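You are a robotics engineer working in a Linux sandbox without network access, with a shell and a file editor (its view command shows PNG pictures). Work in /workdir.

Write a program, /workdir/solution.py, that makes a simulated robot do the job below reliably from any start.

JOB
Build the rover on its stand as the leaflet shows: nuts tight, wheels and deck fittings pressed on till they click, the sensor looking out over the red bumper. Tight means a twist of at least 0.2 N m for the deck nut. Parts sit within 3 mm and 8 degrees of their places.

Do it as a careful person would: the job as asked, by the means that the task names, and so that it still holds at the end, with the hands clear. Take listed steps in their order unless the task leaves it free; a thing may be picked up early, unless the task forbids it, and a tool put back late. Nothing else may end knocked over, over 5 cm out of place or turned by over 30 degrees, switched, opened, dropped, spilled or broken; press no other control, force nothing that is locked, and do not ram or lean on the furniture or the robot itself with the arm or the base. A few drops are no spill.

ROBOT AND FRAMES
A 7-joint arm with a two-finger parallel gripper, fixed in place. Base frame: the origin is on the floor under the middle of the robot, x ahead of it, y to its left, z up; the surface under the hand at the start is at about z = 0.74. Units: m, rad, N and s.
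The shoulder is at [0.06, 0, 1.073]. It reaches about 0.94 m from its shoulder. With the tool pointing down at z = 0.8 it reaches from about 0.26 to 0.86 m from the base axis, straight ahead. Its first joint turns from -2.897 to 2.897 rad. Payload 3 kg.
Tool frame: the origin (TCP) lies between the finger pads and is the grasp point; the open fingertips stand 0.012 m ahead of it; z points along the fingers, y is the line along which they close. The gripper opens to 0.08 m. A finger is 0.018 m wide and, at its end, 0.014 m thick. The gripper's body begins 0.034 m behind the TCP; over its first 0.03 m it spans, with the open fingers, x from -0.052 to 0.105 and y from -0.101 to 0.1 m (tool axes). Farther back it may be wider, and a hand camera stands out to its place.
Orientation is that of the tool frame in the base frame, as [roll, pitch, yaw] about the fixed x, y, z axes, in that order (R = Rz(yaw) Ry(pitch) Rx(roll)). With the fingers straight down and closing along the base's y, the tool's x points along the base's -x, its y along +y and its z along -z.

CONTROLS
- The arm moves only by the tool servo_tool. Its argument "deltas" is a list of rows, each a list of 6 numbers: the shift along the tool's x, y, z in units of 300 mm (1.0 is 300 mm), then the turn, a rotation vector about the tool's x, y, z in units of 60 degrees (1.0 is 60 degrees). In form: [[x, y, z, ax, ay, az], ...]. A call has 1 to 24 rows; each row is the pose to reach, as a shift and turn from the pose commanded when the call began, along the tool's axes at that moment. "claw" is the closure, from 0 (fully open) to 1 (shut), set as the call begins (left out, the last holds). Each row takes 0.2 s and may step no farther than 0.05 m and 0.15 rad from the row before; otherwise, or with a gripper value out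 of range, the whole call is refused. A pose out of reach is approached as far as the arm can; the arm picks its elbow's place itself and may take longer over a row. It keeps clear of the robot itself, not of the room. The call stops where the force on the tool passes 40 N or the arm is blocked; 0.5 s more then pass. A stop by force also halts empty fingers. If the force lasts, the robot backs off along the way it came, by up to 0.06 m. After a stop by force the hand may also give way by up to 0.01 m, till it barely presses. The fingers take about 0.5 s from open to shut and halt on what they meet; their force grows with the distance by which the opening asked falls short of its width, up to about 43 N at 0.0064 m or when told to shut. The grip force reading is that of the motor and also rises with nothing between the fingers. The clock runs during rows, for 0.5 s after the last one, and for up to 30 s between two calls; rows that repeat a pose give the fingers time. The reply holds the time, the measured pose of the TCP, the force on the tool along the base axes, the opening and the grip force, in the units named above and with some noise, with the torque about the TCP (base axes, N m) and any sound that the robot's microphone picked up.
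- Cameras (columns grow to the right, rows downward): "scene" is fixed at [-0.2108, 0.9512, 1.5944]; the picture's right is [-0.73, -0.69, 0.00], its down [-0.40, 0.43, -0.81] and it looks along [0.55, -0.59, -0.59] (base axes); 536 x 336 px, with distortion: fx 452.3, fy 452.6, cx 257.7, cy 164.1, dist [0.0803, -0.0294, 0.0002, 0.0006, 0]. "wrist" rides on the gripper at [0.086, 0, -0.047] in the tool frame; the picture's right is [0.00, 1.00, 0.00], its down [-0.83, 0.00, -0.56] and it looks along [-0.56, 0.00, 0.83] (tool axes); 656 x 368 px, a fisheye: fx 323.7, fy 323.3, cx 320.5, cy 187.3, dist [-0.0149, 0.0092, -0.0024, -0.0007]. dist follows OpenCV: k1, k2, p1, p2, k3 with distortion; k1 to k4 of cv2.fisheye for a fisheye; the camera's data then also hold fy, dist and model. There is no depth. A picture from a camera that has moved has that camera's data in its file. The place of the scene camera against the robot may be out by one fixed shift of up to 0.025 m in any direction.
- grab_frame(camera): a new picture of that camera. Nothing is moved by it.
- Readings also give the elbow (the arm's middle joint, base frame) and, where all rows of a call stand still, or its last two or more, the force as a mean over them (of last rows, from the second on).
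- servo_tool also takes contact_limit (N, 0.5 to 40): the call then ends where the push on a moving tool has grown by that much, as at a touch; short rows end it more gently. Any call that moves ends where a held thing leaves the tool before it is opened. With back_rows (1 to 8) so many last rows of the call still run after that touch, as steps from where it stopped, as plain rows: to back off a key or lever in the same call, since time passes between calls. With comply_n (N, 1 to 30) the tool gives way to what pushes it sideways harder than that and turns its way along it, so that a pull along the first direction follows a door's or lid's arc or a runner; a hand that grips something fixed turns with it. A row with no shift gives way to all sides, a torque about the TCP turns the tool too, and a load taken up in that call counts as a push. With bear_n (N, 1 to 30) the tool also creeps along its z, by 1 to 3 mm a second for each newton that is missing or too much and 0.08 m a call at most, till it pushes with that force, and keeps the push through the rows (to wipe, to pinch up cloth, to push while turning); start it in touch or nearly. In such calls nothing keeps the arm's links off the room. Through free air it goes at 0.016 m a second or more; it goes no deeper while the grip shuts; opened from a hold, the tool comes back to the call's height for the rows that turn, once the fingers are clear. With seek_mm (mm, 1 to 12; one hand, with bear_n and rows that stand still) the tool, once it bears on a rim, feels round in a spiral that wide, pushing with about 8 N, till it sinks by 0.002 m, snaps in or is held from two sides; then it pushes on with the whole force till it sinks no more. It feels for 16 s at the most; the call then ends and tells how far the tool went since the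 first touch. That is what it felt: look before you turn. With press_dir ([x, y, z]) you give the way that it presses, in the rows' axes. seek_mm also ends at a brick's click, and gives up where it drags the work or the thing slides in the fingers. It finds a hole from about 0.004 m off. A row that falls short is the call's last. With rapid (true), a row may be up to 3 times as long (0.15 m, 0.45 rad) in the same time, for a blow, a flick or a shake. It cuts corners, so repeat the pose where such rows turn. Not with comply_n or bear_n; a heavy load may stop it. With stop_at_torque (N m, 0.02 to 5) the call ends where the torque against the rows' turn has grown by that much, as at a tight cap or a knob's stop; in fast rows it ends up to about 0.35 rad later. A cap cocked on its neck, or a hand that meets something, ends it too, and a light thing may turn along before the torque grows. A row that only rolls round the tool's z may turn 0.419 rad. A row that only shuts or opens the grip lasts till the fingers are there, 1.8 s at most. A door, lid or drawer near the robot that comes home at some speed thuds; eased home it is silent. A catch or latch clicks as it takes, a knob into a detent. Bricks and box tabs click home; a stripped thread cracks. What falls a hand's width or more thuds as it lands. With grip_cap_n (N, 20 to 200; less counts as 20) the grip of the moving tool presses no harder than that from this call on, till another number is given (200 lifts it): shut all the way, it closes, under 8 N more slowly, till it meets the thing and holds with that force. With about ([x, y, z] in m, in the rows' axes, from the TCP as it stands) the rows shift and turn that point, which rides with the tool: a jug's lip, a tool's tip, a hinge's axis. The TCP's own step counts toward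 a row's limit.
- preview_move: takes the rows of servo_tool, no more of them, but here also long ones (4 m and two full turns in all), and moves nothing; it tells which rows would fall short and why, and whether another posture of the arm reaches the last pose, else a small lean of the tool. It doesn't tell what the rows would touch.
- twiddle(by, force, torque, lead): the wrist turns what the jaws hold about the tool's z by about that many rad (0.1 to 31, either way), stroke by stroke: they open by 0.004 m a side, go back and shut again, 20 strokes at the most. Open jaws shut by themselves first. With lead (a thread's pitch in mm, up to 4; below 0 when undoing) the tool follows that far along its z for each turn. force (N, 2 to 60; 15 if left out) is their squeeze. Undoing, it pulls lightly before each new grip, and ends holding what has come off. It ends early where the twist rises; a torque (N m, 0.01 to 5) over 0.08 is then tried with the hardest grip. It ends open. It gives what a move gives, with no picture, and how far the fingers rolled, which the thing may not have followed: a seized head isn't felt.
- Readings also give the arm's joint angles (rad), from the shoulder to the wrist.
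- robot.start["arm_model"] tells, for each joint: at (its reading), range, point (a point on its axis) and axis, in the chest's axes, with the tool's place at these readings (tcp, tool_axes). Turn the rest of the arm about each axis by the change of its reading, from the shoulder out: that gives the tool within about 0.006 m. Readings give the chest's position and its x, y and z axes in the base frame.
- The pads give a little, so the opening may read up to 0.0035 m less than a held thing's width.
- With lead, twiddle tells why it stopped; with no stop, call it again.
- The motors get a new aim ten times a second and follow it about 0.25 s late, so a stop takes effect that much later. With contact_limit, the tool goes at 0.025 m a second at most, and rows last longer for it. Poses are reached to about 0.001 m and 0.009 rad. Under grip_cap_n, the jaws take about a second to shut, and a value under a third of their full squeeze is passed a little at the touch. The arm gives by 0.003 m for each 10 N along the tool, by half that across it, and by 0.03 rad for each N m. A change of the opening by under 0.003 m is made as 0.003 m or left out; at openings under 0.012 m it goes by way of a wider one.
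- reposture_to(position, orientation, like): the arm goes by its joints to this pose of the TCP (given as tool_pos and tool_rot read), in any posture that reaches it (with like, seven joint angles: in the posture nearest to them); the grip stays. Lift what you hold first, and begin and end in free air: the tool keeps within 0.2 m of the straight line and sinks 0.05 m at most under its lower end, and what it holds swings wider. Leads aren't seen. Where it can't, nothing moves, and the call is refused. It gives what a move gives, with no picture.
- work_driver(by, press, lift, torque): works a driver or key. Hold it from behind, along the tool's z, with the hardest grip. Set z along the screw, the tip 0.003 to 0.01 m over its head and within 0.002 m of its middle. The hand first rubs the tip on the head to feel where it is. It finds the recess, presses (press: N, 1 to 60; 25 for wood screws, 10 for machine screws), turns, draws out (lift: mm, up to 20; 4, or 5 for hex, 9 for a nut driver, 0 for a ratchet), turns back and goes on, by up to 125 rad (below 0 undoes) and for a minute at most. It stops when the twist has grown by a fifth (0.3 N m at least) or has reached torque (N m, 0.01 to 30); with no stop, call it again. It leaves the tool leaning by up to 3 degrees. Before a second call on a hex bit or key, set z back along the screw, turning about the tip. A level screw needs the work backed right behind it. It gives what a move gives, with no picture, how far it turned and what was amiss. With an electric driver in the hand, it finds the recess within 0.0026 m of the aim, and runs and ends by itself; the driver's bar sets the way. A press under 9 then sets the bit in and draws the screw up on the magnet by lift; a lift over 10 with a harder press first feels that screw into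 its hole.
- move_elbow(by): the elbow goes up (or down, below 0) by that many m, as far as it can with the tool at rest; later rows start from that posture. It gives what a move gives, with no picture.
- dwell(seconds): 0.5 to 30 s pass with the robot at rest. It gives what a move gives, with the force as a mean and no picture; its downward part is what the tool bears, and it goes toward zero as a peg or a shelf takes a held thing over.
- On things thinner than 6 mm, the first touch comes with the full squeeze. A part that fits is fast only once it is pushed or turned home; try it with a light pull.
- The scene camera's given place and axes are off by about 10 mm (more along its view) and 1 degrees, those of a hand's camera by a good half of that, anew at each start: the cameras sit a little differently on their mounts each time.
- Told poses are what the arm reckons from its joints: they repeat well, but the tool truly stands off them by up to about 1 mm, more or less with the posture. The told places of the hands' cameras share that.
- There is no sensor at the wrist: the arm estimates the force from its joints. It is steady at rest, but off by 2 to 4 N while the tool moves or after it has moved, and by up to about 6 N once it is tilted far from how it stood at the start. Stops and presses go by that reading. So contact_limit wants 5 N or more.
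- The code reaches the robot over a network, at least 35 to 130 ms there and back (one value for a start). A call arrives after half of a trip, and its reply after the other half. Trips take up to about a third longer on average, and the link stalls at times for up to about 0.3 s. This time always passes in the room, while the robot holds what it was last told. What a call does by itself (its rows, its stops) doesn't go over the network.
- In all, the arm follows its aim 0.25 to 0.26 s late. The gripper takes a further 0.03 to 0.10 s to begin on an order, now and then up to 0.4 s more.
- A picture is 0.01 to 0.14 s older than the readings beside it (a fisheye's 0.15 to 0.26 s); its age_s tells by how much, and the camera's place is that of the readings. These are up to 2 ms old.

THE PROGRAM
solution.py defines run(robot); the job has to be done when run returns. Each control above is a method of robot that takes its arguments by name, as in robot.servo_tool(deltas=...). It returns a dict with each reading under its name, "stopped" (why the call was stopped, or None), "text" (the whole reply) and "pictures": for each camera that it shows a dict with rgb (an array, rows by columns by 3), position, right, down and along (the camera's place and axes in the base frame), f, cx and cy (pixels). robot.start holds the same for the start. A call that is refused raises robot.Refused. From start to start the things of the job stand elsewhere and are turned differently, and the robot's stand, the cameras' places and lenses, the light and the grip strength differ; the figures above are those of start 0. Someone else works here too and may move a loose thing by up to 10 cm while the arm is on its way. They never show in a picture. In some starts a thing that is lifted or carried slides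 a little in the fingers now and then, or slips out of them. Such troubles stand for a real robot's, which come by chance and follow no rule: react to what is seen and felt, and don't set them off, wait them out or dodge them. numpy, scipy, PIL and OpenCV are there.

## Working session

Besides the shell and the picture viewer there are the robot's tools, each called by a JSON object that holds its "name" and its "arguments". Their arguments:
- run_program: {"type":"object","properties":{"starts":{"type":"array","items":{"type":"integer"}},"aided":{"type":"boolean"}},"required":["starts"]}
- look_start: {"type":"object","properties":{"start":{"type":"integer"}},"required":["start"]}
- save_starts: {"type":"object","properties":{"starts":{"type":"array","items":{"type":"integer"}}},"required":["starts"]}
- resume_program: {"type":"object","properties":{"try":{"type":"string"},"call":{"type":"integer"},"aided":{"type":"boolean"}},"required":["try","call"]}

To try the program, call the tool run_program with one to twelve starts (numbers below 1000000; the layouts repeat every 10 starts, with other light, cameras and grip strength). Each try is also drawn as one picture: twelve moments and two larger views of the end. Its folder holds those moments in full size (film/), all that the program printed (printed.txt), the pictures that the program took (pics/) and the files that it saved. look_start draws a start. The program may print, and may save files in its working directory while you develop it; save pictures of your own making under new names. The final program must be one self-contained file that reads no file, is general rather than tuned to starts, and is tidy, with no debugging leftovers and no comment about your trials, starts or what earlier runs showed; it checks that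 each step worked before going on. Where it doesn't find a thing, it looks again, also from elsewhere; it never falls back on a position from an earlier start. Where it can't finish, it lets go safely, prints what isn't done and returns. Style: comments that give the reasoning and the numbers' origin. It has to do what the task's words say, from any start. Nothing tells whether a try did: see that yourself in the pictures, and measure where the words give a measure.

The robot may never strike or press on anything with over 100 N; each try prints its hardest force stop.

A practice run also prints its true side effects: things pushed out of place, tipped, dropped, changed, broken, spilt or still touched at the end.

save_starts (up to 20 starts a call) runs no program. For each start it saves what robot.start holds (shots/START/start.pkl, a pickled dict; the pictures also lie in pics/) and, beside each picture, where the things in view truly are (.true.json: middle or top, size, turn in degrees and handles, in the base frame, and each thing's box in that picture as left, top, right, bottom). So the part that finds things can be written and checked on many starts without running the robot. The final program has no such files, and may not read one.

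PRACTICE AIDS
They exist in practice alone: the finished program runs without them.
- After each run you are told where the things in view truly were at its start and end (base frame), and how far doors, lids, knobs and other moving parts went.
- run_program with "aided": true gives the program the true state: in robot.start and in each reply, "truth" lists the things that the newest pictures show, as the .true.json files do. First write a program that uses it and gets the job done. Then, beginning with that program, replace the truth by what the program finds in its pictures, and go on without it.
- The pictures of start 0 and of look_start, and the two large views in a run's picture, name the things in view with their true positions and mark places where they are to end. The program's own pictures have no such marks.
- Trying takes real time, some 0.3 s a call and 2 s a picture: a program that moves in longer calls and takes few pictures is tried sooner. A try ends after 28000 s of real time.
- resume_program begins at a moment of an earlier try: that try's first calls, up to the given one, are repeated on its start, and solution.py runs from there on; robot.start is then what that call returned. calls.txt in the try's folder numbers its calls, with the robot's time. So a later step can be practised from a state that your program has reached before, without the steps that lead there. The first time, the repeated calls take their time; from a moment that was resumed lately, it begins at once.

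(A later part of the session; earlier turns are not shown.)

View /workdir/v/a.png

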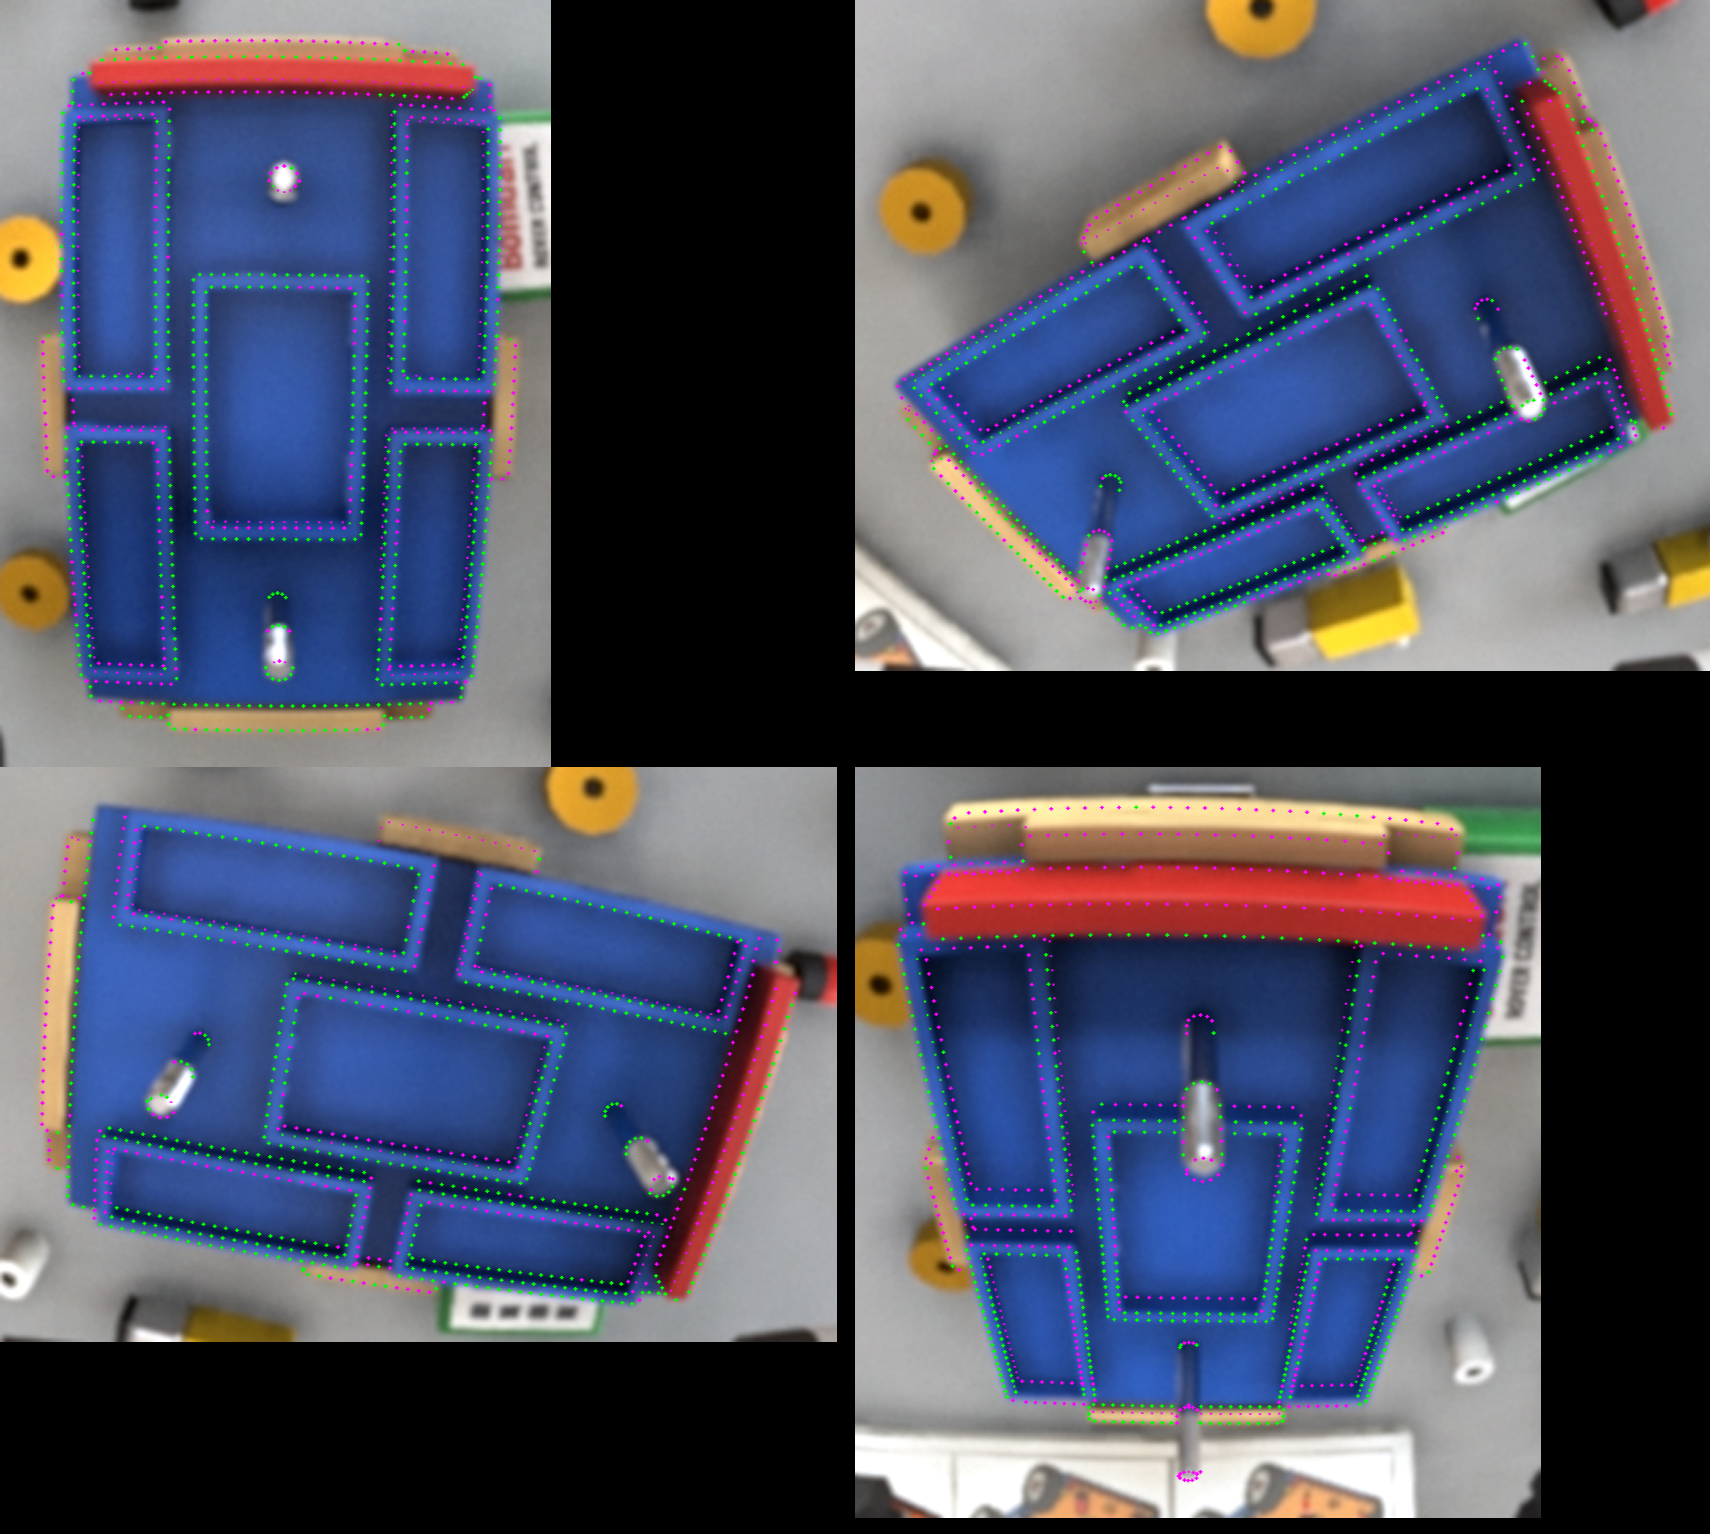

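```bash
cd /workdir && ls -la . src dev runs | head -120 && wc -l src/*.py dev/*.py
```

```text
.:
total 56
drwxr-xr-x  9 agent agent  4096 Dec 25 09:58 .
drwxr-xr-x 22 root  root   4096 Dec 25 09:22 ..
drwxr-xr-x  2 agent agent  4096 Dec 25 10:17 dev
drwxr-xr-x  2 agent agent  4096 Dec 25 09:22 pics
drwxr-xr-x 16 agent agent  4096 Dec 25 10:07 runs
drwxr-xr-x 42 agent agent  4096 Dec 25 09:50 shots
-rw-r--r--  1 agent agent 16779 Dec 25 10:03 solution.py
drwxr-xr-x  2 agent agent  4096 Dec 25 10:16 src
drwxr-xr-x  3 agent agent  4096 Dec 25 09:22 start0
drwxr-xr-x  2 agent agent  4096 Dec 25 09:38 v

dev:
total 120
drwxr-xr-x 2 agent agent  4096 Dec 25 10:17 .
drwxr-xr-x 9 agent agent  4096 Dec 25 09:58 ..
-rw-r--r-- 1 agent agent  2213 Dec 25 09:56 ba.py
-rw-r--r-- 1 agent agent  2536 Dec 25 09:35 base.py
-rw-r--r-- 1 agent agent 13002 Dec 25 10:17 cal.pkl
-rw-r--r-- 1 agent agent   207 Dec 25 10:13 ds.py
-rw-r--r-- 1 agent agent   893 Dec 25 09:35 e1.py
-rw-r--r-- 1 agent agent  1249 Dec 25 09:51 e2.py
-rw-r--r-- 1 agent agent  1850 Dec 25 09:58 e3.py
-rw-r--r-- 1 agent agent  1192 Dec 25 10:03 e4.py
-rw-r--r-- 1 agent agent  1783 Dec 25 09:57 he0.pkl
-rw-r--r-- 1 agent agent  5158 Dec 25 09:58 kin.py
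-rw-r--r-- 1 agent agent  8551 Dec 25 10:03 layouts.json
-rw-r--r-- 1 agent agent  1044 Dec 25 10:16 lib.py
-rw-r--r-- 1 agent agent   631 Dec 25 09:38 mont.py
-rw-r--r-- 1 agent agent  1278 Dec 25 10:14 rect.py
-rw-r--r-- 1 agent agent  1015 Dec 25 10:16 t1.py
-rw-r--r-- 1 agent agent 24215 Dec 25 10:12 truth.json
-rw-r--r-- 1 agent agent   779 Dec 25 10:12 truth.py

runs:
total 64
drwxr-xr-x 16 agent agent 4096 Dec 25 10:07 .
drwxr-xr-x  9 agent agent 4096 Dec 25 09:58 ..
drwxr-xr-x  3 agent agent 4096 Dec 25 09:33 002_start1
drwxr-xr-x  4 agent agent 4096 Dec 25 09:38 003_start0
drwxr-xr-x  4 agent agent 4096 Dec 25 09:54 005_start0
drwxr-xr-x  4 agent agent 4096 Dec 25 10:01 006_start0
drwxr-xr-x  4 agent agent 4096 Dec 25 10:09 007_start0
drwxr-xr-x  4 agent agent 4096 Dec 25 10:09 007_start1
drwxr-xr-x  4 agent agent 4096 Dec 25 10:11 007_start12
drwxr-xr-x  4 agent agent 4096 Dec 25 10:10 007_start23
drwxr-xr-x  4 agent agent 4096 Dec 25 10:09 007_start29
drwxr-xr-x  4 agent agent 4096 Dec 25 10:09 007_start38
drwxr-xr-x  4 agent agent 4096 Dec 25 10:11 007_start4
drwxr-xr-x  4 agent agent 4096 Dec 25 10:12 007_start5
drwxr-xr-x  4 agent agent 4096 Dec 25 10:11 007_start6
drwxr-xr-x  4 agent agent 4096 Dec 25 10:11 007_start7

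src:
total 40
drwxr-xr-x 2 agent agent  4096 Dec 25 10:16 .
drwxr-xr-x 9 agent agent  4096 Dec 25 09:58 ..
-rw-r--r-- 1 agent agent  1873 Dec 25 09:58 a_geom.py
-rw-r--r-- 1 agent agent  8828 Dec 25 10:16 b_solid.py
-rw-r--r-- 1 agent agent  2389 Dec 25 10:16 c_shapes.py
-rw-r--r-- 1 agent agent 10509 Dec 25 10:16 d_picture.py
   93 src/a_geom.py
  200 src/b_solid.py
   51 src/c_shapes.py
  200 src/d_picture.py
   43 dev/ba.py
   52 dev/base.py
    4 dev/ds.py
   20 dev/e1.py
   22 dev/e2.py
   34 dev/e3.py
   25 dev/e4.py
  106 dev/kin.py
   17 dev/lib.py
   12 dev/mont.py
   20 dev/rect.py
   17 dev/t1.py
   16 dev/truth.py
  932 total
```

```bash
cd /workdir && cat src/a_geom.py src/b_solid.py src/c_shapes.py
```

```text
import itertools
import time

import cv2
import numpy as np
from scipy.spatial.transform import Rotation

# ---------------------------------------------------------------------------
# Poses are 4 x 4 matrices.  Lengths are metres, except in the shape tables.
# ---------------------------------------------------------------------------
MM = 0.001
DEG = np.pi / 180
EX, EY, EZ = np.eye(3)


def unit(v):
    v = np.asarray(v, float)
    return v / np.maximum(np.linalg.norm(v, axis=-1, keepdims=True), 1e-12)


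def pose(p=(0, 0, 0), R=None):
    T = np.eye(4)
    T[:3, 3] = p
    if R is not None:
        T[:3, :3] = R
    return T


def shift(x=0.0, y=0.0, z=0.0):
    return pose((x, y, z))


def turn(vector):
    return pose(R=cv2.Rodrigues(np.asarray(vector, float))[0])


def rot_x(a):
    return turn(a * EX)


def rot_y(a):
    return turn(a * EY)


def rot_z(a):
    return turn(a * EZ)


def inv(T):
    return pose(-T[:3, :3].T @ T[:3, 3], T[:3, :3].T)


def apply(T, points):
    return np.asarray(points, float) @ T[:3, :3].T + T[:3, 3]


def moved(T, offset):
    """T displaced along the base axes."""
    return pose(T[:3, 3] + offset, T[:3, :3])


def rotvec(T):
    return Rotation.from_matrix(T[:3, :3]).as_rotvec()


def gap(A, B):
    """Distance and angle between two poses."""
    D = inv(A) @ B
    return np.linalg.norm(D[:3, 3]), np.linalg.norm(rotvec(D))


def blend(A, B, t):
    D = inv(A) @ B
    return A @ pose(t * D[:3, 3]) @ turn(t * rotvec(D))


def heading(v):
    return np.arctan2(v[1], v[0])


def level(a):
    return np.array([np.cos(a), np.sin(a), 0.0])


def wrap(a):
    return (a + np.pi) % (2 * np.pi) - np.pi


def frame(z, x, p=(0, 0, 0)):
    """The pose with this z axis whose x axis is as near to x as it can be."""
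    z = unit(z)
    x = unit(x - z * (z @ x))
    return pose(p, np.stack([x, np.cross(z, x), z], 1))


# ---------------------------------------------------------------------------
# Solids.  Every thing is a few boxes, rods and balls.  The same shapes serve
# to predict edges in a picture and to keep the hand clear.
# ---------------------------------------------------------------------------
TABLE_Z = 0.74

# Colours (R, G, B) of upward faces in a picture scaled so that the table is 1, 1, 1.
PAINT = {
    "table": (1.0, 1.0, 1.0),
    "blue": (0.25, 0.5, 1.05),
    "orange": (1.55, 0.66, 0.17),
    "red": (1.4, 0.25, 0.22),
    "yellow": (1.5, 1.15, 0.2),
    "brass": (1.15, 0.78, 0.12),
    "green": (0.2, 0.75, 0.28),
    "wood": (1.3, 1.0, 0.6),
    "black": (0.3, 0.3, 0.3),
    "white": (1.4, 1.4, 1.38),
    "steel": (1.2, 1.2, 1.2),
    "hand": (0.5, 0.5, 0.5),
}
COLOUR = {name: i for i, name in enumerate(PAINT)}
RGB = np.array(list(PAINT.values()))


class Solid:
    def __init__(self, kind, colour, T, half, bevel=0.0):
        self.kind, self.colour, self.T = kind, COLOUR[colour], T
        self.half, self.bevel = np.asarray(half, float), bevel
        self.radius = np.linalg.norm(self.half)

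    def distance(self, p):
        """Signed distance of points given in the solid's own frame."""
        if self.kind == "ball":
            return np.linalg.norm(p, axis=-1) - self.half[0]
        if self.kind == "rod":
            q = np.stack([np.hypot(p[..., 0], p[..., 1]), np.abs(p[..., 2])], -1) - self.half[1:]
        else:
            q = np.abs(p) - self.half
        return np.linalg.norm(np.maximum(q, 0), axis=-1) + np.minimum(q.max(-1), 0)

    def hit(self, o, d):
        """Depth (inf for a miss) and normal where the rays from o along d enter."""
        d = np.where(np.abs(d) < 1e-9, 1e-9, d)
        t0, t1 = (-self.half - o) / d, (self.half - o) / d
        near, far = np.minimum(t0, t1), np.maximum(t0, t1)
        normal = -np.sign(d) * np.eye(3)[near.argmax(1)]
        near, far = near.max(1), far.min(1)
        if self.kind != "box":
            round_axes = np.array([1, 1, self.kind == "ball"])
            e, c = d * round_axes, o * round_axes
            a, b = (e * e).sum(1), e @ c
            root = b * b - a * (c @ c - self.half[0] ** 2)
            width = np.sqrt(np.maximum(root, 0))
            enter, leave = (-b - width) / a, (-b + width) / a
            side = enter >= near
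            normal[side] = (c + e[side] * enter[side, None]) / self.half[0]
            near, far = np.maximum(near, enter), np.where(root > 0, np.minimum(far, leave), -1)
        return np.where((near < far) & (near > 0), near, np.inf), normal

    def edges(self, step):
        """Points along the fixed edges, with the normals of the two faces that meet there."""
        rows = [np.zeros((0, 9))]
        if self.kind == "box":
            for a, s, t in itertools.product(range(3), (-1, 1), (-1, 1)):
                along, n1, n2 = np.roll(np.eye(3), -a, 0) * [[1], [s], [t]]
                u = spread(self.half[a] - self.bevel, step)
                p = (n1 + n2) * self.half + np.outer(u, along)
                rows.append(np.hstack([p, np.tile(np.r_[n1, n2], (len(p), 1))]))
        elif self.kind == "rod":
            out = ring(max(12, int(2 * np.pi * self.half[0] / step)))
            for s in (-1, 1):
                rows.append(np.hstack([(out + s * EZ) * self.half, out, np.tile(s * EZ, (len(out), 1))]))
        return np.vstack(rows)

    def limb(self, eye, step):
        """Points and tangents where the round surface turns away from the eye."""
        r = self.half[0]
        if self.kind == "ball":
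            F = frame(eye, np.array([0.6, 0.48, 0.64]))[:3, :3]
            out = ring(int(2 * np.pi * r / step))
            return r * out @ F.T, np.cross(EZ, out) @ F.T
        reach = np.hypot(eye[0], eye[1])
        if self.kind == "box" or reach <= r:
            return np.zeros((0, 3)), np.zeros((0, 3))
        u = np.outer(spread(self.half[2] - self.bevel, step), EZ)
        p = np.vstack([r * level(heading(eye) + s * np.arccos(r / reach)) + u for s in (-1, 1)])
        return p, np.tile(EZ, (len(p), 1))

    def skin(self, step):
        """Points all over the surface, corners included."""
        if self.kind == "box":
            axes = [np.linspace(-h, h, int(2 * h / step) + 2) for h in self.half]
            p = np.stack(np.meshgrid(*axes), -1).reshape(-1, 3)
            return p[(np.abs(p) > self.half - 1e-9).any(1)]
        r, h = self.half[1:]
        out = ring(max(8, int(2 * np.pi * r / step)))
        if self.kind == "ball":
            return np.vstack([r * (out * np.cos(a) + EZ * np.sin(a)) for a in np.linspace(-1.4, 1.4, 7)])
        side = [r * out + z * EZ for z in np.linspace(-h, h, int(2 * h / step) + 2)]
        ends = [k * ring(max(3, int(2 * np.pi * k / step))) + z * EZ
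                for k in np.arange(r - step, 0, -step) for z in (-h, h)]
        return np.vstack(side + ends)


def spread(half, step):
    n = int(2 * half / step + 0.3)
    return (np.arange(n) - (n - 1) / 2) * step


def ring(n):
    a = np.arange(n) * 2 * np.pi / n
    return np.stack([np.cos(a), np.sin(a), 0 * a], 1)


def box(colour, x, y, z, bevel=0.0):
    """Each extent is (from, to) in mm, or one number for -it to +it."""
    low, high = np.array([sorted(e) if np.ndim(e) else (-e, e) for e in (x, y, z)]).T * MM
    return Solid("box", colour, pose((low + high) / 2), (high - low) / 2, bevel * MM)


def rod(colour, radius, axis, span, at=(0, 0, 0), bevel=0.0):
    middle = (np.array(at) + np.mean(span) * axis) * MM
    half = np.array([radius, radius, np.ptp(span) / 2]) * MM
    return Solid("rod", colour, frame(axis, np.roll(axis, 1), middle), half, bevel * MM)


def ball(colour, radius, at):
    return Solid("ball", colour, pose(np.array(at) * MM), [radius * MM] * 3)


class Shape:
    def __init__(self, *solids):
        self.solids = solids
        self.points = np.vstack([apply(s.T, s.skin(4 * MM)) for s in solids])
        low, high = self.points.min(0), self.points.max(0)
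        self.middle = (low + high) / 2
        self.radius = np.linalg.norm(self.points - self.middle, axis=1).max()
        self.step = np.clip(self.radius / 20, 1.2 * MM, 3 * MM)
        self.edges = [s.edges(self.step) for s in solids]

    def outline(self, eye):
        """Edge points that face the eye: sharp corner, rounded place, tangent, solid's number."""
        rows = []
        for i, (solid, edges) in enumerate(zip(self.solids, self.edges)):
            e = apply(inv(solid.T), eye)
            p, n1, n2 = np.split(edges, 3, 1)
            f1, f2 = (n1 * (e - p)).sum(1, keepdims=True), (n2 * (e - p)).sum(1, keepdims=True)
            # On a rounded edge the outline lies where the normal is square to the view.
            m = unit(np.where(f1 * f2 < 0, n1 * np.abs(f2) + n2 * np.abs(f1), n1 + n2))
            keep = np.maximum(f1, f2)[:, 0] > 0
            limb, along = solid.limb(e, self.step)
            sharp = np.vstack([p[keep], limb])
            true = np.vstack([(p + solid.bevel * (m - n1 - n2))[keep], limb])
            along = np.vstack([np.cross(n1, n2)[keep], along]) @ solid.T[:3, :3].T
            rows.append(np.c_[apply(solid.T, sharp), apply(solid.T, true), along, np.full(len(sharp), i)])
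        rows = np.vstack(rows)
        return rows[:, 0:3], rows[:, 3:6], rows[:, 6:9], rows[:, 9].astype(int)


class Body:
    """A shape at a pose in the base frame."""

    def __init__(self, shape, T):
        self.shape, self.T = shape, T

    @property
    def middle(self):
        return apply(self.T, self.shape.middle)

    def distance(self, points):
        p = apply(inv(self.T), points)
        return np.min([s.distance(apply(inv(s.T), p)) for s in self.shape.solids], 0)


def cast(bodies, eye, rays):
    """First hit of each ray: depth, colour, normal, and the numbers of the body and its solid."""
    n = len(rays)
    depth = np.where(rays[:, 2] < 0, (TABLE_Z - 0.005 - eye[2]) / np.minimum(rays[:, 2], -1e-6), 9.0)
    colour, normal, owner = np.zeros(n, int), np.tile(EZ, (n, 1)), np.full((n, 2), -1)

    def passing(middle, radius):
        v = middle - eye
        return np.flatnonzero(rays @ v > np.sqrt(max(v @ v - radius ** 2, 0)) - 1e-9 - (v @ v < radius ** 2))

    for b, body in enumerate(bodies):
        if not len(passing(body.middle, body.shape.radius)):
            continue
        for s, solid in enumerate(body.shape.solids):
            T = body.T @ solid.T
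            i = passing(T[:3, 3], solid.radius)
            if len(i):
                t, face = solid.hit((eye - T[:3, 3]) @ T[:3, :3], rays[i] @ T[:3, :3])
                first = t < depth[i]
                i = i[first]
                depth[i], colour[i], owner[i] = t[first], solid.colour, (b, s)
                normal[i] = face[first] @ T[:3, :3].T
    return depth, colour, normal, owner


def pocket(x, y, length, width):
    a, b, h = length / 2, width / 2, (0, 5)
    return [box("blue", (x - a - 3, x + a + 3), (y + s * b, y + s * (b + 3)), h) for s in (-1, 1)] + \
           [box("blue", (x + s * a, x + s * (a + 3)), (y - b, y + b), h) for s in (-1, 1)]


CORNERS = list(itertools.product((1, -1), (1, -1)))
CHASSIS = Shape(
    box("blue", 84, 52, (-4, 0)),
    box("red", (78, 84), 45, (0, 14), 1),
    *pocket(0, 0, 59.6, 35.6),
    *[wall for sx, sy in CORNERS for wall in pocket(40 * sx, 40 * sy, 63.6, 20.2)],
    *[rod("blue", 2.5, EZ, (0, 20), (52 * s, 0, 0)) for s in (1, -1)],
    *[rod("steel", 3, EZ, (20, 40), (52 * s, 0, 0), 2) for s in (1, -1)])
STAND = Shape(
    box("wood", 91, 44, (-12, -4)),
    box("wood", 70, 30, (-54, -12)),
    box("wood", 18, 59, (-12, -4)),
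    *[box("wood", (85 * s, 91 * s), 30, (-4, 2)) for s in (1, -1)],
    *[box("wood", 18, (53 * s, 59 * s), (-4, 2)) for s in (1, -1)])
DECK = Shape(
    box("orange", (-84, 108), 50, (0, 3)),
    box("black", 12, 15, (3, 20), 1),
    *[rod("black", 3.5, EZ, (2.9, 3.02), (52 * s, 0, 0)) for s in (1, -1)],
    *[rod("orange", 3.5, EZ, (3, 11), (96, 39 * s, 0)) for s in (1, -1)],
    box("orange", (92, 100), 5, (3, 11)))
PACK = Shape(box("black", 29, 17, 9.5, 1.5), box("white", 20, 13, (9.4, 9.52)))
MOTOR = Shape(
    box("yellow", (-31, 9), 9.3, 11, 1),
    box("steel", (9, 28), 9, 10, 3),
    box("black", (28, 31), 8, 9, 1),
    rod("white", 3.5, EY, (9.3, 15), (-21, 0, 0)),
    rod("white", 2.7, EY, (15, 25.5), (-21, 0, 0)))
SPACER = Shape(rod("white", 7.2, EZ, (-11, 11)), rod("black", 3.3, EZ, (-11.02, 11.02)))
NUT = Shape(rod("brass", 13, EZ, (-7, 7)), rod("black", 3, EZ, (-7.02, 7.02)))
WHEEL = Shape(
    rod("black", 28, EZ, (-10, 10), bevel=2),
    rod("white", 20, EZ, (-10.02, 10.02)),
    rod("black", 2.8, EZ, (-10.04, 0)),
    rod("red", 4, EZ, (0, 11)))
CRADLE = Shape(
    box("wood", 85, 20, (0, 5)),
    *[box("wood", (50 * s + 20 * t - 3, 50 * s + 20 * t + 3), 20, (5, 10)) for s, t in CORNERS])
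CONTROL = Shape(box("green", 22, 28, 11, 1.5), box("white", 18, 24, (10.9, 11.02)))
BEACON = Shape(rod("black", 8, EZ, (0, 9)), rod("red", 8, EZ, (9, 16)), ball("red", 7.98, (0, 0, 16)))
SENSOR = Shape(
    box("white", 10, 11, (0, 24), 1),
    box("white", (-10, 4), 23, (24, 42), 1.5),
    *[rod("black", 7, EX, (4, 12), (0, 12 * s, 33)) for s in (1, -1)])
```

```bash
cd /workdir && cat src/d_picture.py dev/kin.py dev/lib.py dev/ds.py dev/t1.py dev/mont.py
```

```text
# ---------------------------------------------------------------------------
# Pictures, and fitting the shapes' edges to them
# ---------------------------------------------------------------------------
# Rows: brightness (played down, since shadows change it), red-green, yellow-blue.
OPPONENT = np.array([[0.33, 0.33, 0.33], [0.7, -0.7, 0.0], [0.4, 0.4, -0.8]], np.float32)


class Picture:
    def __init__(self, data):
        self.focal = np.array([data["f"], data["fy"]])
        self.centre = np.array([data["cx"], data["cy"]])
        self.dist, self.fisheye = np.array(data["dist"], float), data["model"] == "fisheye"
        self.T = self.told = frame(data["along"], data["right"], data["position"])
        rgb = data["rgb"].astype(np.float32)
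        self.size = np.array(rgb.shape[1::-1])
        # The grey table fills most of any picture: its colour gives the cast and the exposure.
        sample = rgb[::4, ::4].reshape(-1, 3)
        grey = (np.ptp(sample, axis=1) < 0.3 * sample.max(1)) & (sample.max(1) > 45)
        self.rgb = rgb / np.median(sample[grey] if grey.any() else sample + 1, 0)
        self.channels = self.rgb @ OPPONENT.T
        self.hand = []

    @property
    def eye(self):
        return self.T[:3, 3]

    def project(self, points):
        p = (points - self.eye) @ self.T[:3, :3]
        r, k = np.maximum(np.hypot(p[..., 0], p[..., 1]), 1e-9), self.dist
        if self.fisheye:
            a = np.minimum(np.arctan2(r, p[..., 2]), 1.4)
            a = a * np.polyval([k[3], k[2], k[1], k[0], 1], a * a)
        else:
            a = np.minimum(r / np.maximum(p[..., 2], 1e-6), 1.3)
            a = a * np.polyval([k[4], k[1], k[0], 1], a * a)
        return self.centre + self.focal * p[..., :2] * (a / r)[..., None]

    def rays(self, pixels):
        n = ((np.asarray(pixels, float) - self.centre) / self.focal).reshape(-1, 1, 2)
        undo = cv2.fisheye.undistortPoints if self.fisheye else cv2.undistortPoints
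        n = undo(n, np.eye(3), self.dist).reshape(-1, 2)
        return unit(np.c_[n, np.ones(len(n))] @ self.T[:3, :3].T)

    def on_plane(self, pixels, z):
        d = self.rays(pixels)
        return self.eye + d * ((z - self.eye[2]) / np.minimum(d[:, 2:], -0.05))

    def inside(self, pixels, border=4):
        # The fisheye's image circle ends 1.08 rad off its axis.
        lit = np.linalg.norm((pixels - self.centre) / self.focal, axis=-1) < 1.03
        return lit & (pixels >= border).all(-1) & (pixels < self.size - 1 - border).all(-1)


def sample(image, pixels):
    flat = pixels.reshape(-1, 2).astype(np.float32)
    grid = np.resize(flat, (len(flat) // 512 + 1, 512, 2))
    values = cv2.remap(image, grid, None, cv2.INTER_LINEAR, borderMode=cv2.BORDER_REPLICATE)
    return values.reshape(-1, *image.shape[2:])[:len(flat)].reshape(pixels.shape[:-1] + image.shape[2:])


class Edges:
    """The edges of one body that a picture should show, with the change of colour across each."""

    def __init__(self, picture, body, others):
        self.picture, self.body = picture, body
        sharp, true, along, solid = body.shape.outline(apply(inv(body.T), picture.eye))
        points, along = apply(body.T, sharp), along @ body.T[:3, :3].T
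        pixels = picture.project(points)
        tangent = picture.project(points + MM * along) - pixels
        length = np.linalg.norm(tangent, axis=1)
        span = np.linalg.norm(points - picture.eye, axis=1)
        keep = picture.inside(pixels) & (length * span > 0.3 * MM * picture.focal[0])
        self.points, self.solid = true[keep], solid[keep]
        self.normal = unit(tangent[keep]) @ [[0, 1], [-1, 0]]
        self.change, self.weight, self.colours = np.zeros((0, 3)), np.zeros(0), np.zeros((0, 2), int)
        if not keep.any():
            return
        # Rays close by and a blur's width off, on both sides, tell what meets at the edge.
        probes = pixels[keep] + np.array([-2.6, -0.4, 0.4, 2.6])[:, None, None] * self.normal
        hits = cast([body] + list(others) + picture.hand, picture.eye, picture.rays(probes))
        depth, colour, normal, owner = (h.reshape(4, keep.sum(), *h.shape[1:]) for h in hits)
        own = ((owner[1:3, :, 0] == 0) & (owner[1:3, :, 1] == self.solid)).any(0)
        seen = own & (depth[1:3].min(0) > span[keep] - 2 * MM) & (colour != COLOUR["hand"]).all(0)
        # Upright faces get less light, and so does what lies behind an edge.
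        shade = 0.72 + 0.28 * normal[..., 2]
        shade *= np.where(depth > span[keep] + 3.5 * MM, np.where(colour == 0, 0.92, 0.72), 1)
        expected = RGB[colour] * shade[..., None] @ OPPONENT.T
        change = expected[2] - expected[1]
        size = np.linalg.norm(change, axis=1)
        crowd = np.linalg.norm(expected[[0, 3]] - expected[[1, 2]], axis=2).sum(0)
        weight = np.minimum(size / 0.4, 1) / (1 + (3 * crowd / (size + 1e-6)) ** 2)
        weight *= np.minimum(length[keep] * body.shape.step / MM / 3, 1)  # points 3 px apart count fully
        seen &= (size > 0.08) & (weight > 0.03)
        self.points, self.solid, self.normal = self.points[seen], self.solid[seen], self.normal[seen]
        self.change, self.weight, self.colours = unit(change[seen]), weight[seen], colour[1:3].T[seen]

    def pixels(self):
        return self.picture.project(apply(self.body.T, self.points))

    def search(self, reach):
        """Find each edge within reach (px) of where it is expected."""
        steps = np.arange(-2 * int(reach + 2.5), 2 * int(reach + 2.5) + 1) / 2
        start = self.pixels()
        line = start[:, None] + steps[:, None] * self.normal[:, None]
        side = (self.normal @ [[0, 1], [-1, 0]])[:, None]
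        profile = sum(sample(self.picture.channels, line + k * side) for k in (-1, 0, 1)) / 3
        value = np.einsum("nsc,nc->ns", profile, self.change)
        slope = (value[:, 3:-1] - value[:, 1:-3] + value[:, 4:] - value[:, :-4]) / 3
        left, peak, right, at = slope[:, :-2], slope[:, 1:-1], slope[:, 2:], steps[3:-3]
        merit = np.where((peak >= left) & (peak > right), peak, 0) * np.exp(-(at / reach) ** 2)
        i, j = np.arange(len(merit)), merit.argmax(1)
        left, peak, right = left[i, j], peak[i, j], right[i, j]
        offset = at[j] + np.clip(0.25 * (right - left) / np.maximum(2 * peak - left - right, 1e-6), -0.5, 0.5)
        self.found = start + offset[:, None] * self.normal
        # The grain makes slopes of about 0.01 a pixel.
        self.strength = np.clip((peak - 0.012) / 0.04, 0, 1) * (merit[i, j] > 0)

    def misfit(self):
        return ((self.found - self.pixels()) * self.normal).sum(1)

    def jacobian(self, T):
        """Pixels along the normal for a twist of the body, given in the frame T."""
        points = apply(self.body.T, self.points)
        shifted = self.picture.project(points + 1e-5 * T[:3, :3].T[:, None]) - self.picture.project(points)
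        slope = (shifted * self.normal).sum(2).T / 1e-5
        return np.hstack([slope, np.cross(apply(inv(T), points), slope)])


def twist(x):
    return pose(x[:3]) @ turn(x[3:])


def agreement(edges):
    """The share of the expected edges that the pictures show in place, and their total weight."""
    total = sum(e.weight.sum() for e in edges)
    met = sum((e.weight * e.strength * np.exp(-(e.misfit() / 1.3) ** 2)).sum() for e in edges)
    return met / max(total, 1e-6), total


def fit(body, pictures, others, slack, axes=None, reaches=(6, 4, 3, 2, 2)):
    """Move the body so that its edges meet those of the pictures.

    slack holds how far it may be expected to shift along and turn about the three
    axes (default: the base's), about its middle.  Returns the agreement and its weight."""
    home = body.T
    F = pose(body.middle, None if axes is None else axes[:3, :3])
    x = np.zeros(6)
    for k, reach in enumerate(reaches):
        if k in (0, len(reaches) - 3):
            edges = [e for e in (Edges(p, body, others) for p in pictures) if len(e.points)]
        for e in edges:
            e.search(reach)
        for _ in range(3):
            H = np.diag(1 / np.maximum(slack, 1e-7) ** 2)
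            g = -H @ x
            for e in edges:
                r, J = e.misfit(), e.jacobian(moved(F, F[:3, :3] @ x[:3]))
                w = e.weight * e.strength / (1 + (r / (0.3 * reach)) ** 2) ** 2
                H, g = H + J.T @ (w[:, None] * J), g + J.T @ (w * r)
            x = x + np.linalg.solve(H, g)
            body.T = F @ twist(x) @ inv(F) @ home
    return agreement(edges)


def calibrate(bodies, pictures, others, mount):
    """Fit the bodies, which stand level, and the camera's mount together.  Returns the mount.

    The told place of the camera is off by about 6 mm and 0.6 degrees, always alike.  Each
    picture is also off by a little of its own, since the arm's readings are not exact."""
    nb = 6 * len(bodies)
    slack = np.r_[[8 * MM] * 3, [1 * DEG] * 3,
                  np.tile([1, 1, 1, 1e-5, 1e-5, 1], len(bodies)),
                  np.tile([0.15 * MM] * 3 + [0.03 * DEG] * 3, len(pictures))]
    x = np.r_[mount[:3, 3], rotvec(mount), np.zeros(len(slack) - 6)]
    homes = [b.T for b in bodies]
    for reach in (14, 10, 7, 5, 3, 2, 2):
        edges = [(i, j, Edges(p, b, [o for o in bodies + others if o is not b]))
                 for i, b in enumerate(bodies) for j, p in enumerate(pictures)]
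        edges = [item for item in edges if len(item[2].points)]
        for _, _, e in edges:
            e.search(reach)
        for _ in range(3):
            H = np.diag(1 / slack ** 2)
            g = -H @ x
            for i, j, e in edges:
                r, camera = e.misfit(), -e.jacobian(e.picture.T)
                J = np.hstack([camera, e.jacobian(pose(e.body.T[:3, 3])), camera])
                k = np.r_[0:6, 6 + 6 * i:12 + 6 * i, 6 + nb + 6 * j:12 + nb + 6 * j]
                w = e.weight * e.strength / (1 + (r / (0.3 * reach)) ** 2) ** 2
                H[np.ix_(k, k)] += J.T @ (w[:, None] * J)
                g[k] += J.T @ (w * r)
            x = x + np.linalg.solve(H, g)
            for body, home, d in zip(bodies, homes, x[6:6 + nb].reshape(-1, 6)):
                body.T = pose(home[:3, 3] + d[:3], turn(d[3:])[:3, :3] @ home[:3, :3])
            for picture, d in zip(pictures, x[6 + nb:].reshape(-1, 6)):
                picture.T = picture.told @ twist(x[:6]) @ twist(d)
    print('views', np.round(x[6 + nb:].reshape(-1, 6)*1000,2).std(0).round(2))
    return twist(x[:6]), agreement([e for i, _, e in edges if i == 0])[0]

class Kinematics:
    def __init__(self, start):
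        model = start["arm_model"]
        chest = pose(start["chest position"], np.array(start["chest axes"]).T)
        self.at = np.array(model["at"])
        self.low, self.high = np.array(model["range"]).T
        self.points = apply(chest, model["point"])
        self.axes = unit(np.array(model["axis"]) @ chest[:3, :3].T)
        tool = np.array(model["tool_axes"])
        self.home = chest @ frame(tool[2], tool[0], model["tcp"])
        self.shoulder = self.points[0]

    def forward(self, q):
        """Tool poses, joint points and joint axes for a batch of postures."""
        n = len(q)
        R, p = np.tile(np.eye(3), (n, 1, 1)), np.zeros((n, 3))
        points, axes = np.zeros((n, 7, 3)), np.zeros((n, 7, 3))
        for j in range(7):
            points[:, j], axes[:, j] = R @ self.points[j] + p, R @ self.axes[j]
            R = R @ Rotation.from_rotvec(np.outer(q[:, j] - self.at[j], self.axes[j])).as_matrix()
            p = points[:, j] - R @ self.points[j]
        T = np.tile(np.eye(4), (n, 1, 1))
        T[:, :3, :3], T[:, :3, 3] = R, p
        return T @ self.home, points, axes

    def seed(self, T):
        """The plain elbow-up posture that faces each pose."""
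        q = np.tile([0.0, 0.6, 0.0, 1.9, 0.0, 0.6, 0.0], (len(T), 1))
        wrist = T[:, :3, 3] - 0.2 * T[:, :3, 2] - self.shoulder
        q[:, 0] = np.arctan2(wrist[:, 1], wrist[:, 0])
        now = self.forward(q)[0]
        spin = Rotation.from_matrix(now[:, :3, :3].transpose(0, 2, 1) @ T[:, :3, :3]).as_quat()
        middle = (self.low[6] + self.high[6]) / 2
        q[:, 6] = middle + wrap(2 * np.arctan2(spin[:, 2], spin[:, 3]) - middle)
        return q

    def solve(self, T, q=None, margin=0.06):
        """Damped least squares for a batch of poses: postures, and which are reached."""
        T = np.asarray(T)
        q = self.seed(T) if q is None else np.array(np.broadcast_to(q, (len(T), 7)))
        low, high = self.low + margin, self.high - margin
        low[3] = 0.5  # the elbow is stretched at 0.47 rad
        q = np.clip(q, low, high)
        free = np.ones_like(q)
        for _ in range(40):
            now, points, axes = self.forward(q)
            spin = Rotation.from_matrix(T[:, :3, :3] @ now[:, :3, :3].transpose(0, 2, 1)).as_rotvec()
            error = np.hstack([T[:, :3, 3] - now[:, :3, 3], 0.3 * spin])
            good = np.linalg.norm(error, axis=1) < 0.0005
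            if good.all():
                break
            J = np.concatenate([np.cross(axes, now[:, None, :3, 3] - points), 0.3 * axes], 2)
            for _ in range(2):  # a joint that is at its end and pushed outward sits the step out
                W = J * free[:, :, None]
                A = W.transpose(0, 2, 1) @ W + 0.0004 * np.eye(6)
                step = (W @ np.linalg.solve(A, error[:, :, None]))[:, :, 0]
                push = (J @ error[:, :, None])[:, :, 0] * (1 - free) + step
                free = 1.0 - (((q <= low) & (push < 0)) | ((q >= high) & (push > 0)))
            step /= np.maximum(1, np.abs(step).max(1, keepdims=True) / 0.4)
            q = np.clip(q + step, low, high)
        return q, good

CAM0 = pose((0.086,0,-0.047), frame([-0.5619,0,0.8272],EY)[:3,:3])
def tool_of(r): return pose(r['tool_pos'], Rotation.from_euler('xyz', r['tool_rot']).as_matrix())
class Arm:
    def __init__(s,robot):
        s.r=robot; s.last=robot.start; s.kin=Kinematics(robot.start); s.log=[]
    @property
    def T(s): return tool_of(s.last)
    @property
    def q(s): return np.array(s.last['joint angles'])
    def rows(s,P,**kw):
        for i in range(0,len(P),24):
            T0=inv(s.T if i==0 else P[i-1])
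            rows=[list((T0@B)[:3,3]/0.3)+list(rotvec(T0@B)/(60*DEG)) for B in P[i:i+24]]
            s.last=s.r.servo_tool(deltas=rows,**kw)
            if s.last['stopped'] or 'out of reach' in s.last['text']:
                if 'contact_limit' not in kw: print('STOP',s.last['text'].split('\n')[8:])
                return False
        return True
    def line(s,T,step=0.045,rstep=0.14,**kw):
        d,a=gap(s.T,T); n=max(1,int(np.ceil(max(d/step,a/rstep))))
        return s.rows([blend(s.T,T,k/n) for k in range(1,n+1)],**kw)
    def joint(s,T):
        q,ok=s.kin.solve([T])
        if not ok[0]: print('no ik'); return False
        q0,_=s.kin.solve([s.T])
        if abs(q0[0,6]-s.q[6])>3: q0=s.q[None]
        F=s.kin.forward(q0+np.linspace(0,1,200)[:,None]*(q-q0))[0]
        P=[];prev=s.T
        for a,b in zip(F[:-1],F[1:]):
            d,an=gap(prev,b)
            if d>0.047 or an>0.14: P.append(a); prev=a
        return s.rows(P+[F[-1]])
    def snap(s,name='',cam='wrist'):
        time.sleep(0.7)
        r=s.r.grab_frame(camera=cam); s.log.append((name,r,s.last))
        return r
    def save(s):
        import pickle; pickle.dump(s.log,open('log.pkl','wb'))
def view(target,dist,az,tilt,roll=0):
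    """camera looks at target, tilted from straight down toward azimuth az; the fingers are toward az+roll"""
    d=np.sin(tilt)*level(az)-np.cos(tilt)*EZ
    C=frame(d,np.cross(level(az+roll),d),np.asarray(target)-dist*d)
    return C@inv(CAM0)
import sys,glob,pickle,json; sys.path.insert(0,'dev')
for f in sorted(glob.glob('src/[a-y]_*.py')): exec(compile(open(f).read(),f,'exec'))
from mont import mont
from ds import *
np.set_printoptions(suppress=True,linewidth=170,precision=3)
def overlay(p,bodies,others=(),sc=4,pad=15,gain=120,found=True):
    E=[Edges(p,b,[o for o in list(bodies)+list(others) if o is not b]) for b in bodies]; E=[e for e in E if len(e.points)]
    U=p.project(np.vstack([apply(b.T,b.shape.points) for b in bodies]))
    lo=np.clip(U.min(0)-pad,0,p.size-20).astype(int);hi=np.clip(U.max(0)+pad,lo+20,p.size).astype(int)
    im=np.clip(p.rgb[lo[1]:hi[1],lo[0]:hi[0]]*gain,0,255).astype(np.uint8)
    im=cv2.resize(im,None,fx=sc,fy=sc,interpolation=cv2.INTER_CUBIC)
    for e in E:
        e.search(2); r=e.misfit()
        for u,w,s,m in zip(e.pixels(),e.weight,e.strength,r):
            c=(0,255,0) if s>0.3 and abs(m)<0.7 else (255,0,255)
            cv2.circle(im,tuple((((u-lo+0.5)*sc-0.5)*4).astype(int)),5 if w>0.3 else 2,c,-1,cv2.LINE_AA,2)
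    return im
import pickle,json,numpy as np
STARTS=[0,1,12,23,4,5,6,7,38,29]
def load(s): return pickle.load(open(f'runs/007_start{s}/log.pkl','rb'))
TRUTH={int(k):v for k,v in json.load(open('dev/truth.json')).items()}
exec(open('dev/lib.py').read())
LAY=json.load(open('dev/layouts.json'))
out={}
for s in STARTS:
    L=load(s);P=[Picture(l[1]['pictures']['wrist']) for l in L if l[0]=='chassis']
    p=P[0];m=((p.rgb[...,2]>1.6*p.rgb[...,0])|((p.rgb[...,0]>3.5*p.rgb[...,1])&(p.rgb[...,0]>0.6))).astype(np.uint8)
    m=cv2.morphologyEx(m,cv2.MORPH_CLOSE,np.ones((5,5)))
    n,lab,st,ce=cv2.connectedComponentsWithStats(m);k=1+np.argmax(st[1:,4])
    Q=p.on_plane(np.argwhere(lab==k)[:,::-1],0.797)[:,:2].astype(np.float32)
    c,wh,a=cv2.minAreaRect(Q); a=a*DEG+(np.pi/2 if wh[0]<wh[1] else 0)
    if level(a)[:2]@c>0:a+=np.pi
    b=Body(CHASSIS,pose([*c,0.794])@rot_z(a)); t=time.time()
    M,ag=calibrate([b],P,[Body(STAND,b.T)],np.eye(4))
    print(s,M[:3,3]*1000,rotvec(M)*1000,b.T[:3,3].round(4),heading(b.T[:,0])/DEG,round(ag,2),round(time.time()-t,1))
    out[s]=(M,b.T,[p.T for p in P])
    if s==1: mont([overlay(p,[b,Body(STAND,b.T)],sc=2.6,gain=170) for p in P[:4]],2,'v/a.png')
pickle.dump(out,open('dev/cal.pkl','wb'))
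import sys,pickle,cv2,numpy as np
def mont(ims,cols,out,sc=1,rot=False,labels=None):
    o=[]
    for i,im in enumerate(ims):
        im=np.ascontiguousarray(im[::-1,::-1] if rot else im)
        im=cv2.resize(im,None,fx=sc,fy=sc,interpolation=cv2.INTER_CUBIC)
        if labels: cv2.putText(im,str(labels[i]),(4,16),0,0.55,(255,0,255),2)
        o.append(im)
    h=max(i.shape[0] for i in o);w=max(i.shape[1] for i in o)
    o=[cv2.copyMakeBorder(i,0,h-i.shape[0],0,w-i.shape[1],0) for i in o]
    while len(o)%cols:o.append(o[0]*0)
    cv2.imwrite(out,np.vstack([np.hstack(o[i:i+cols]) for i in range(0,len(o),cols)])[:,:,::-1])
```

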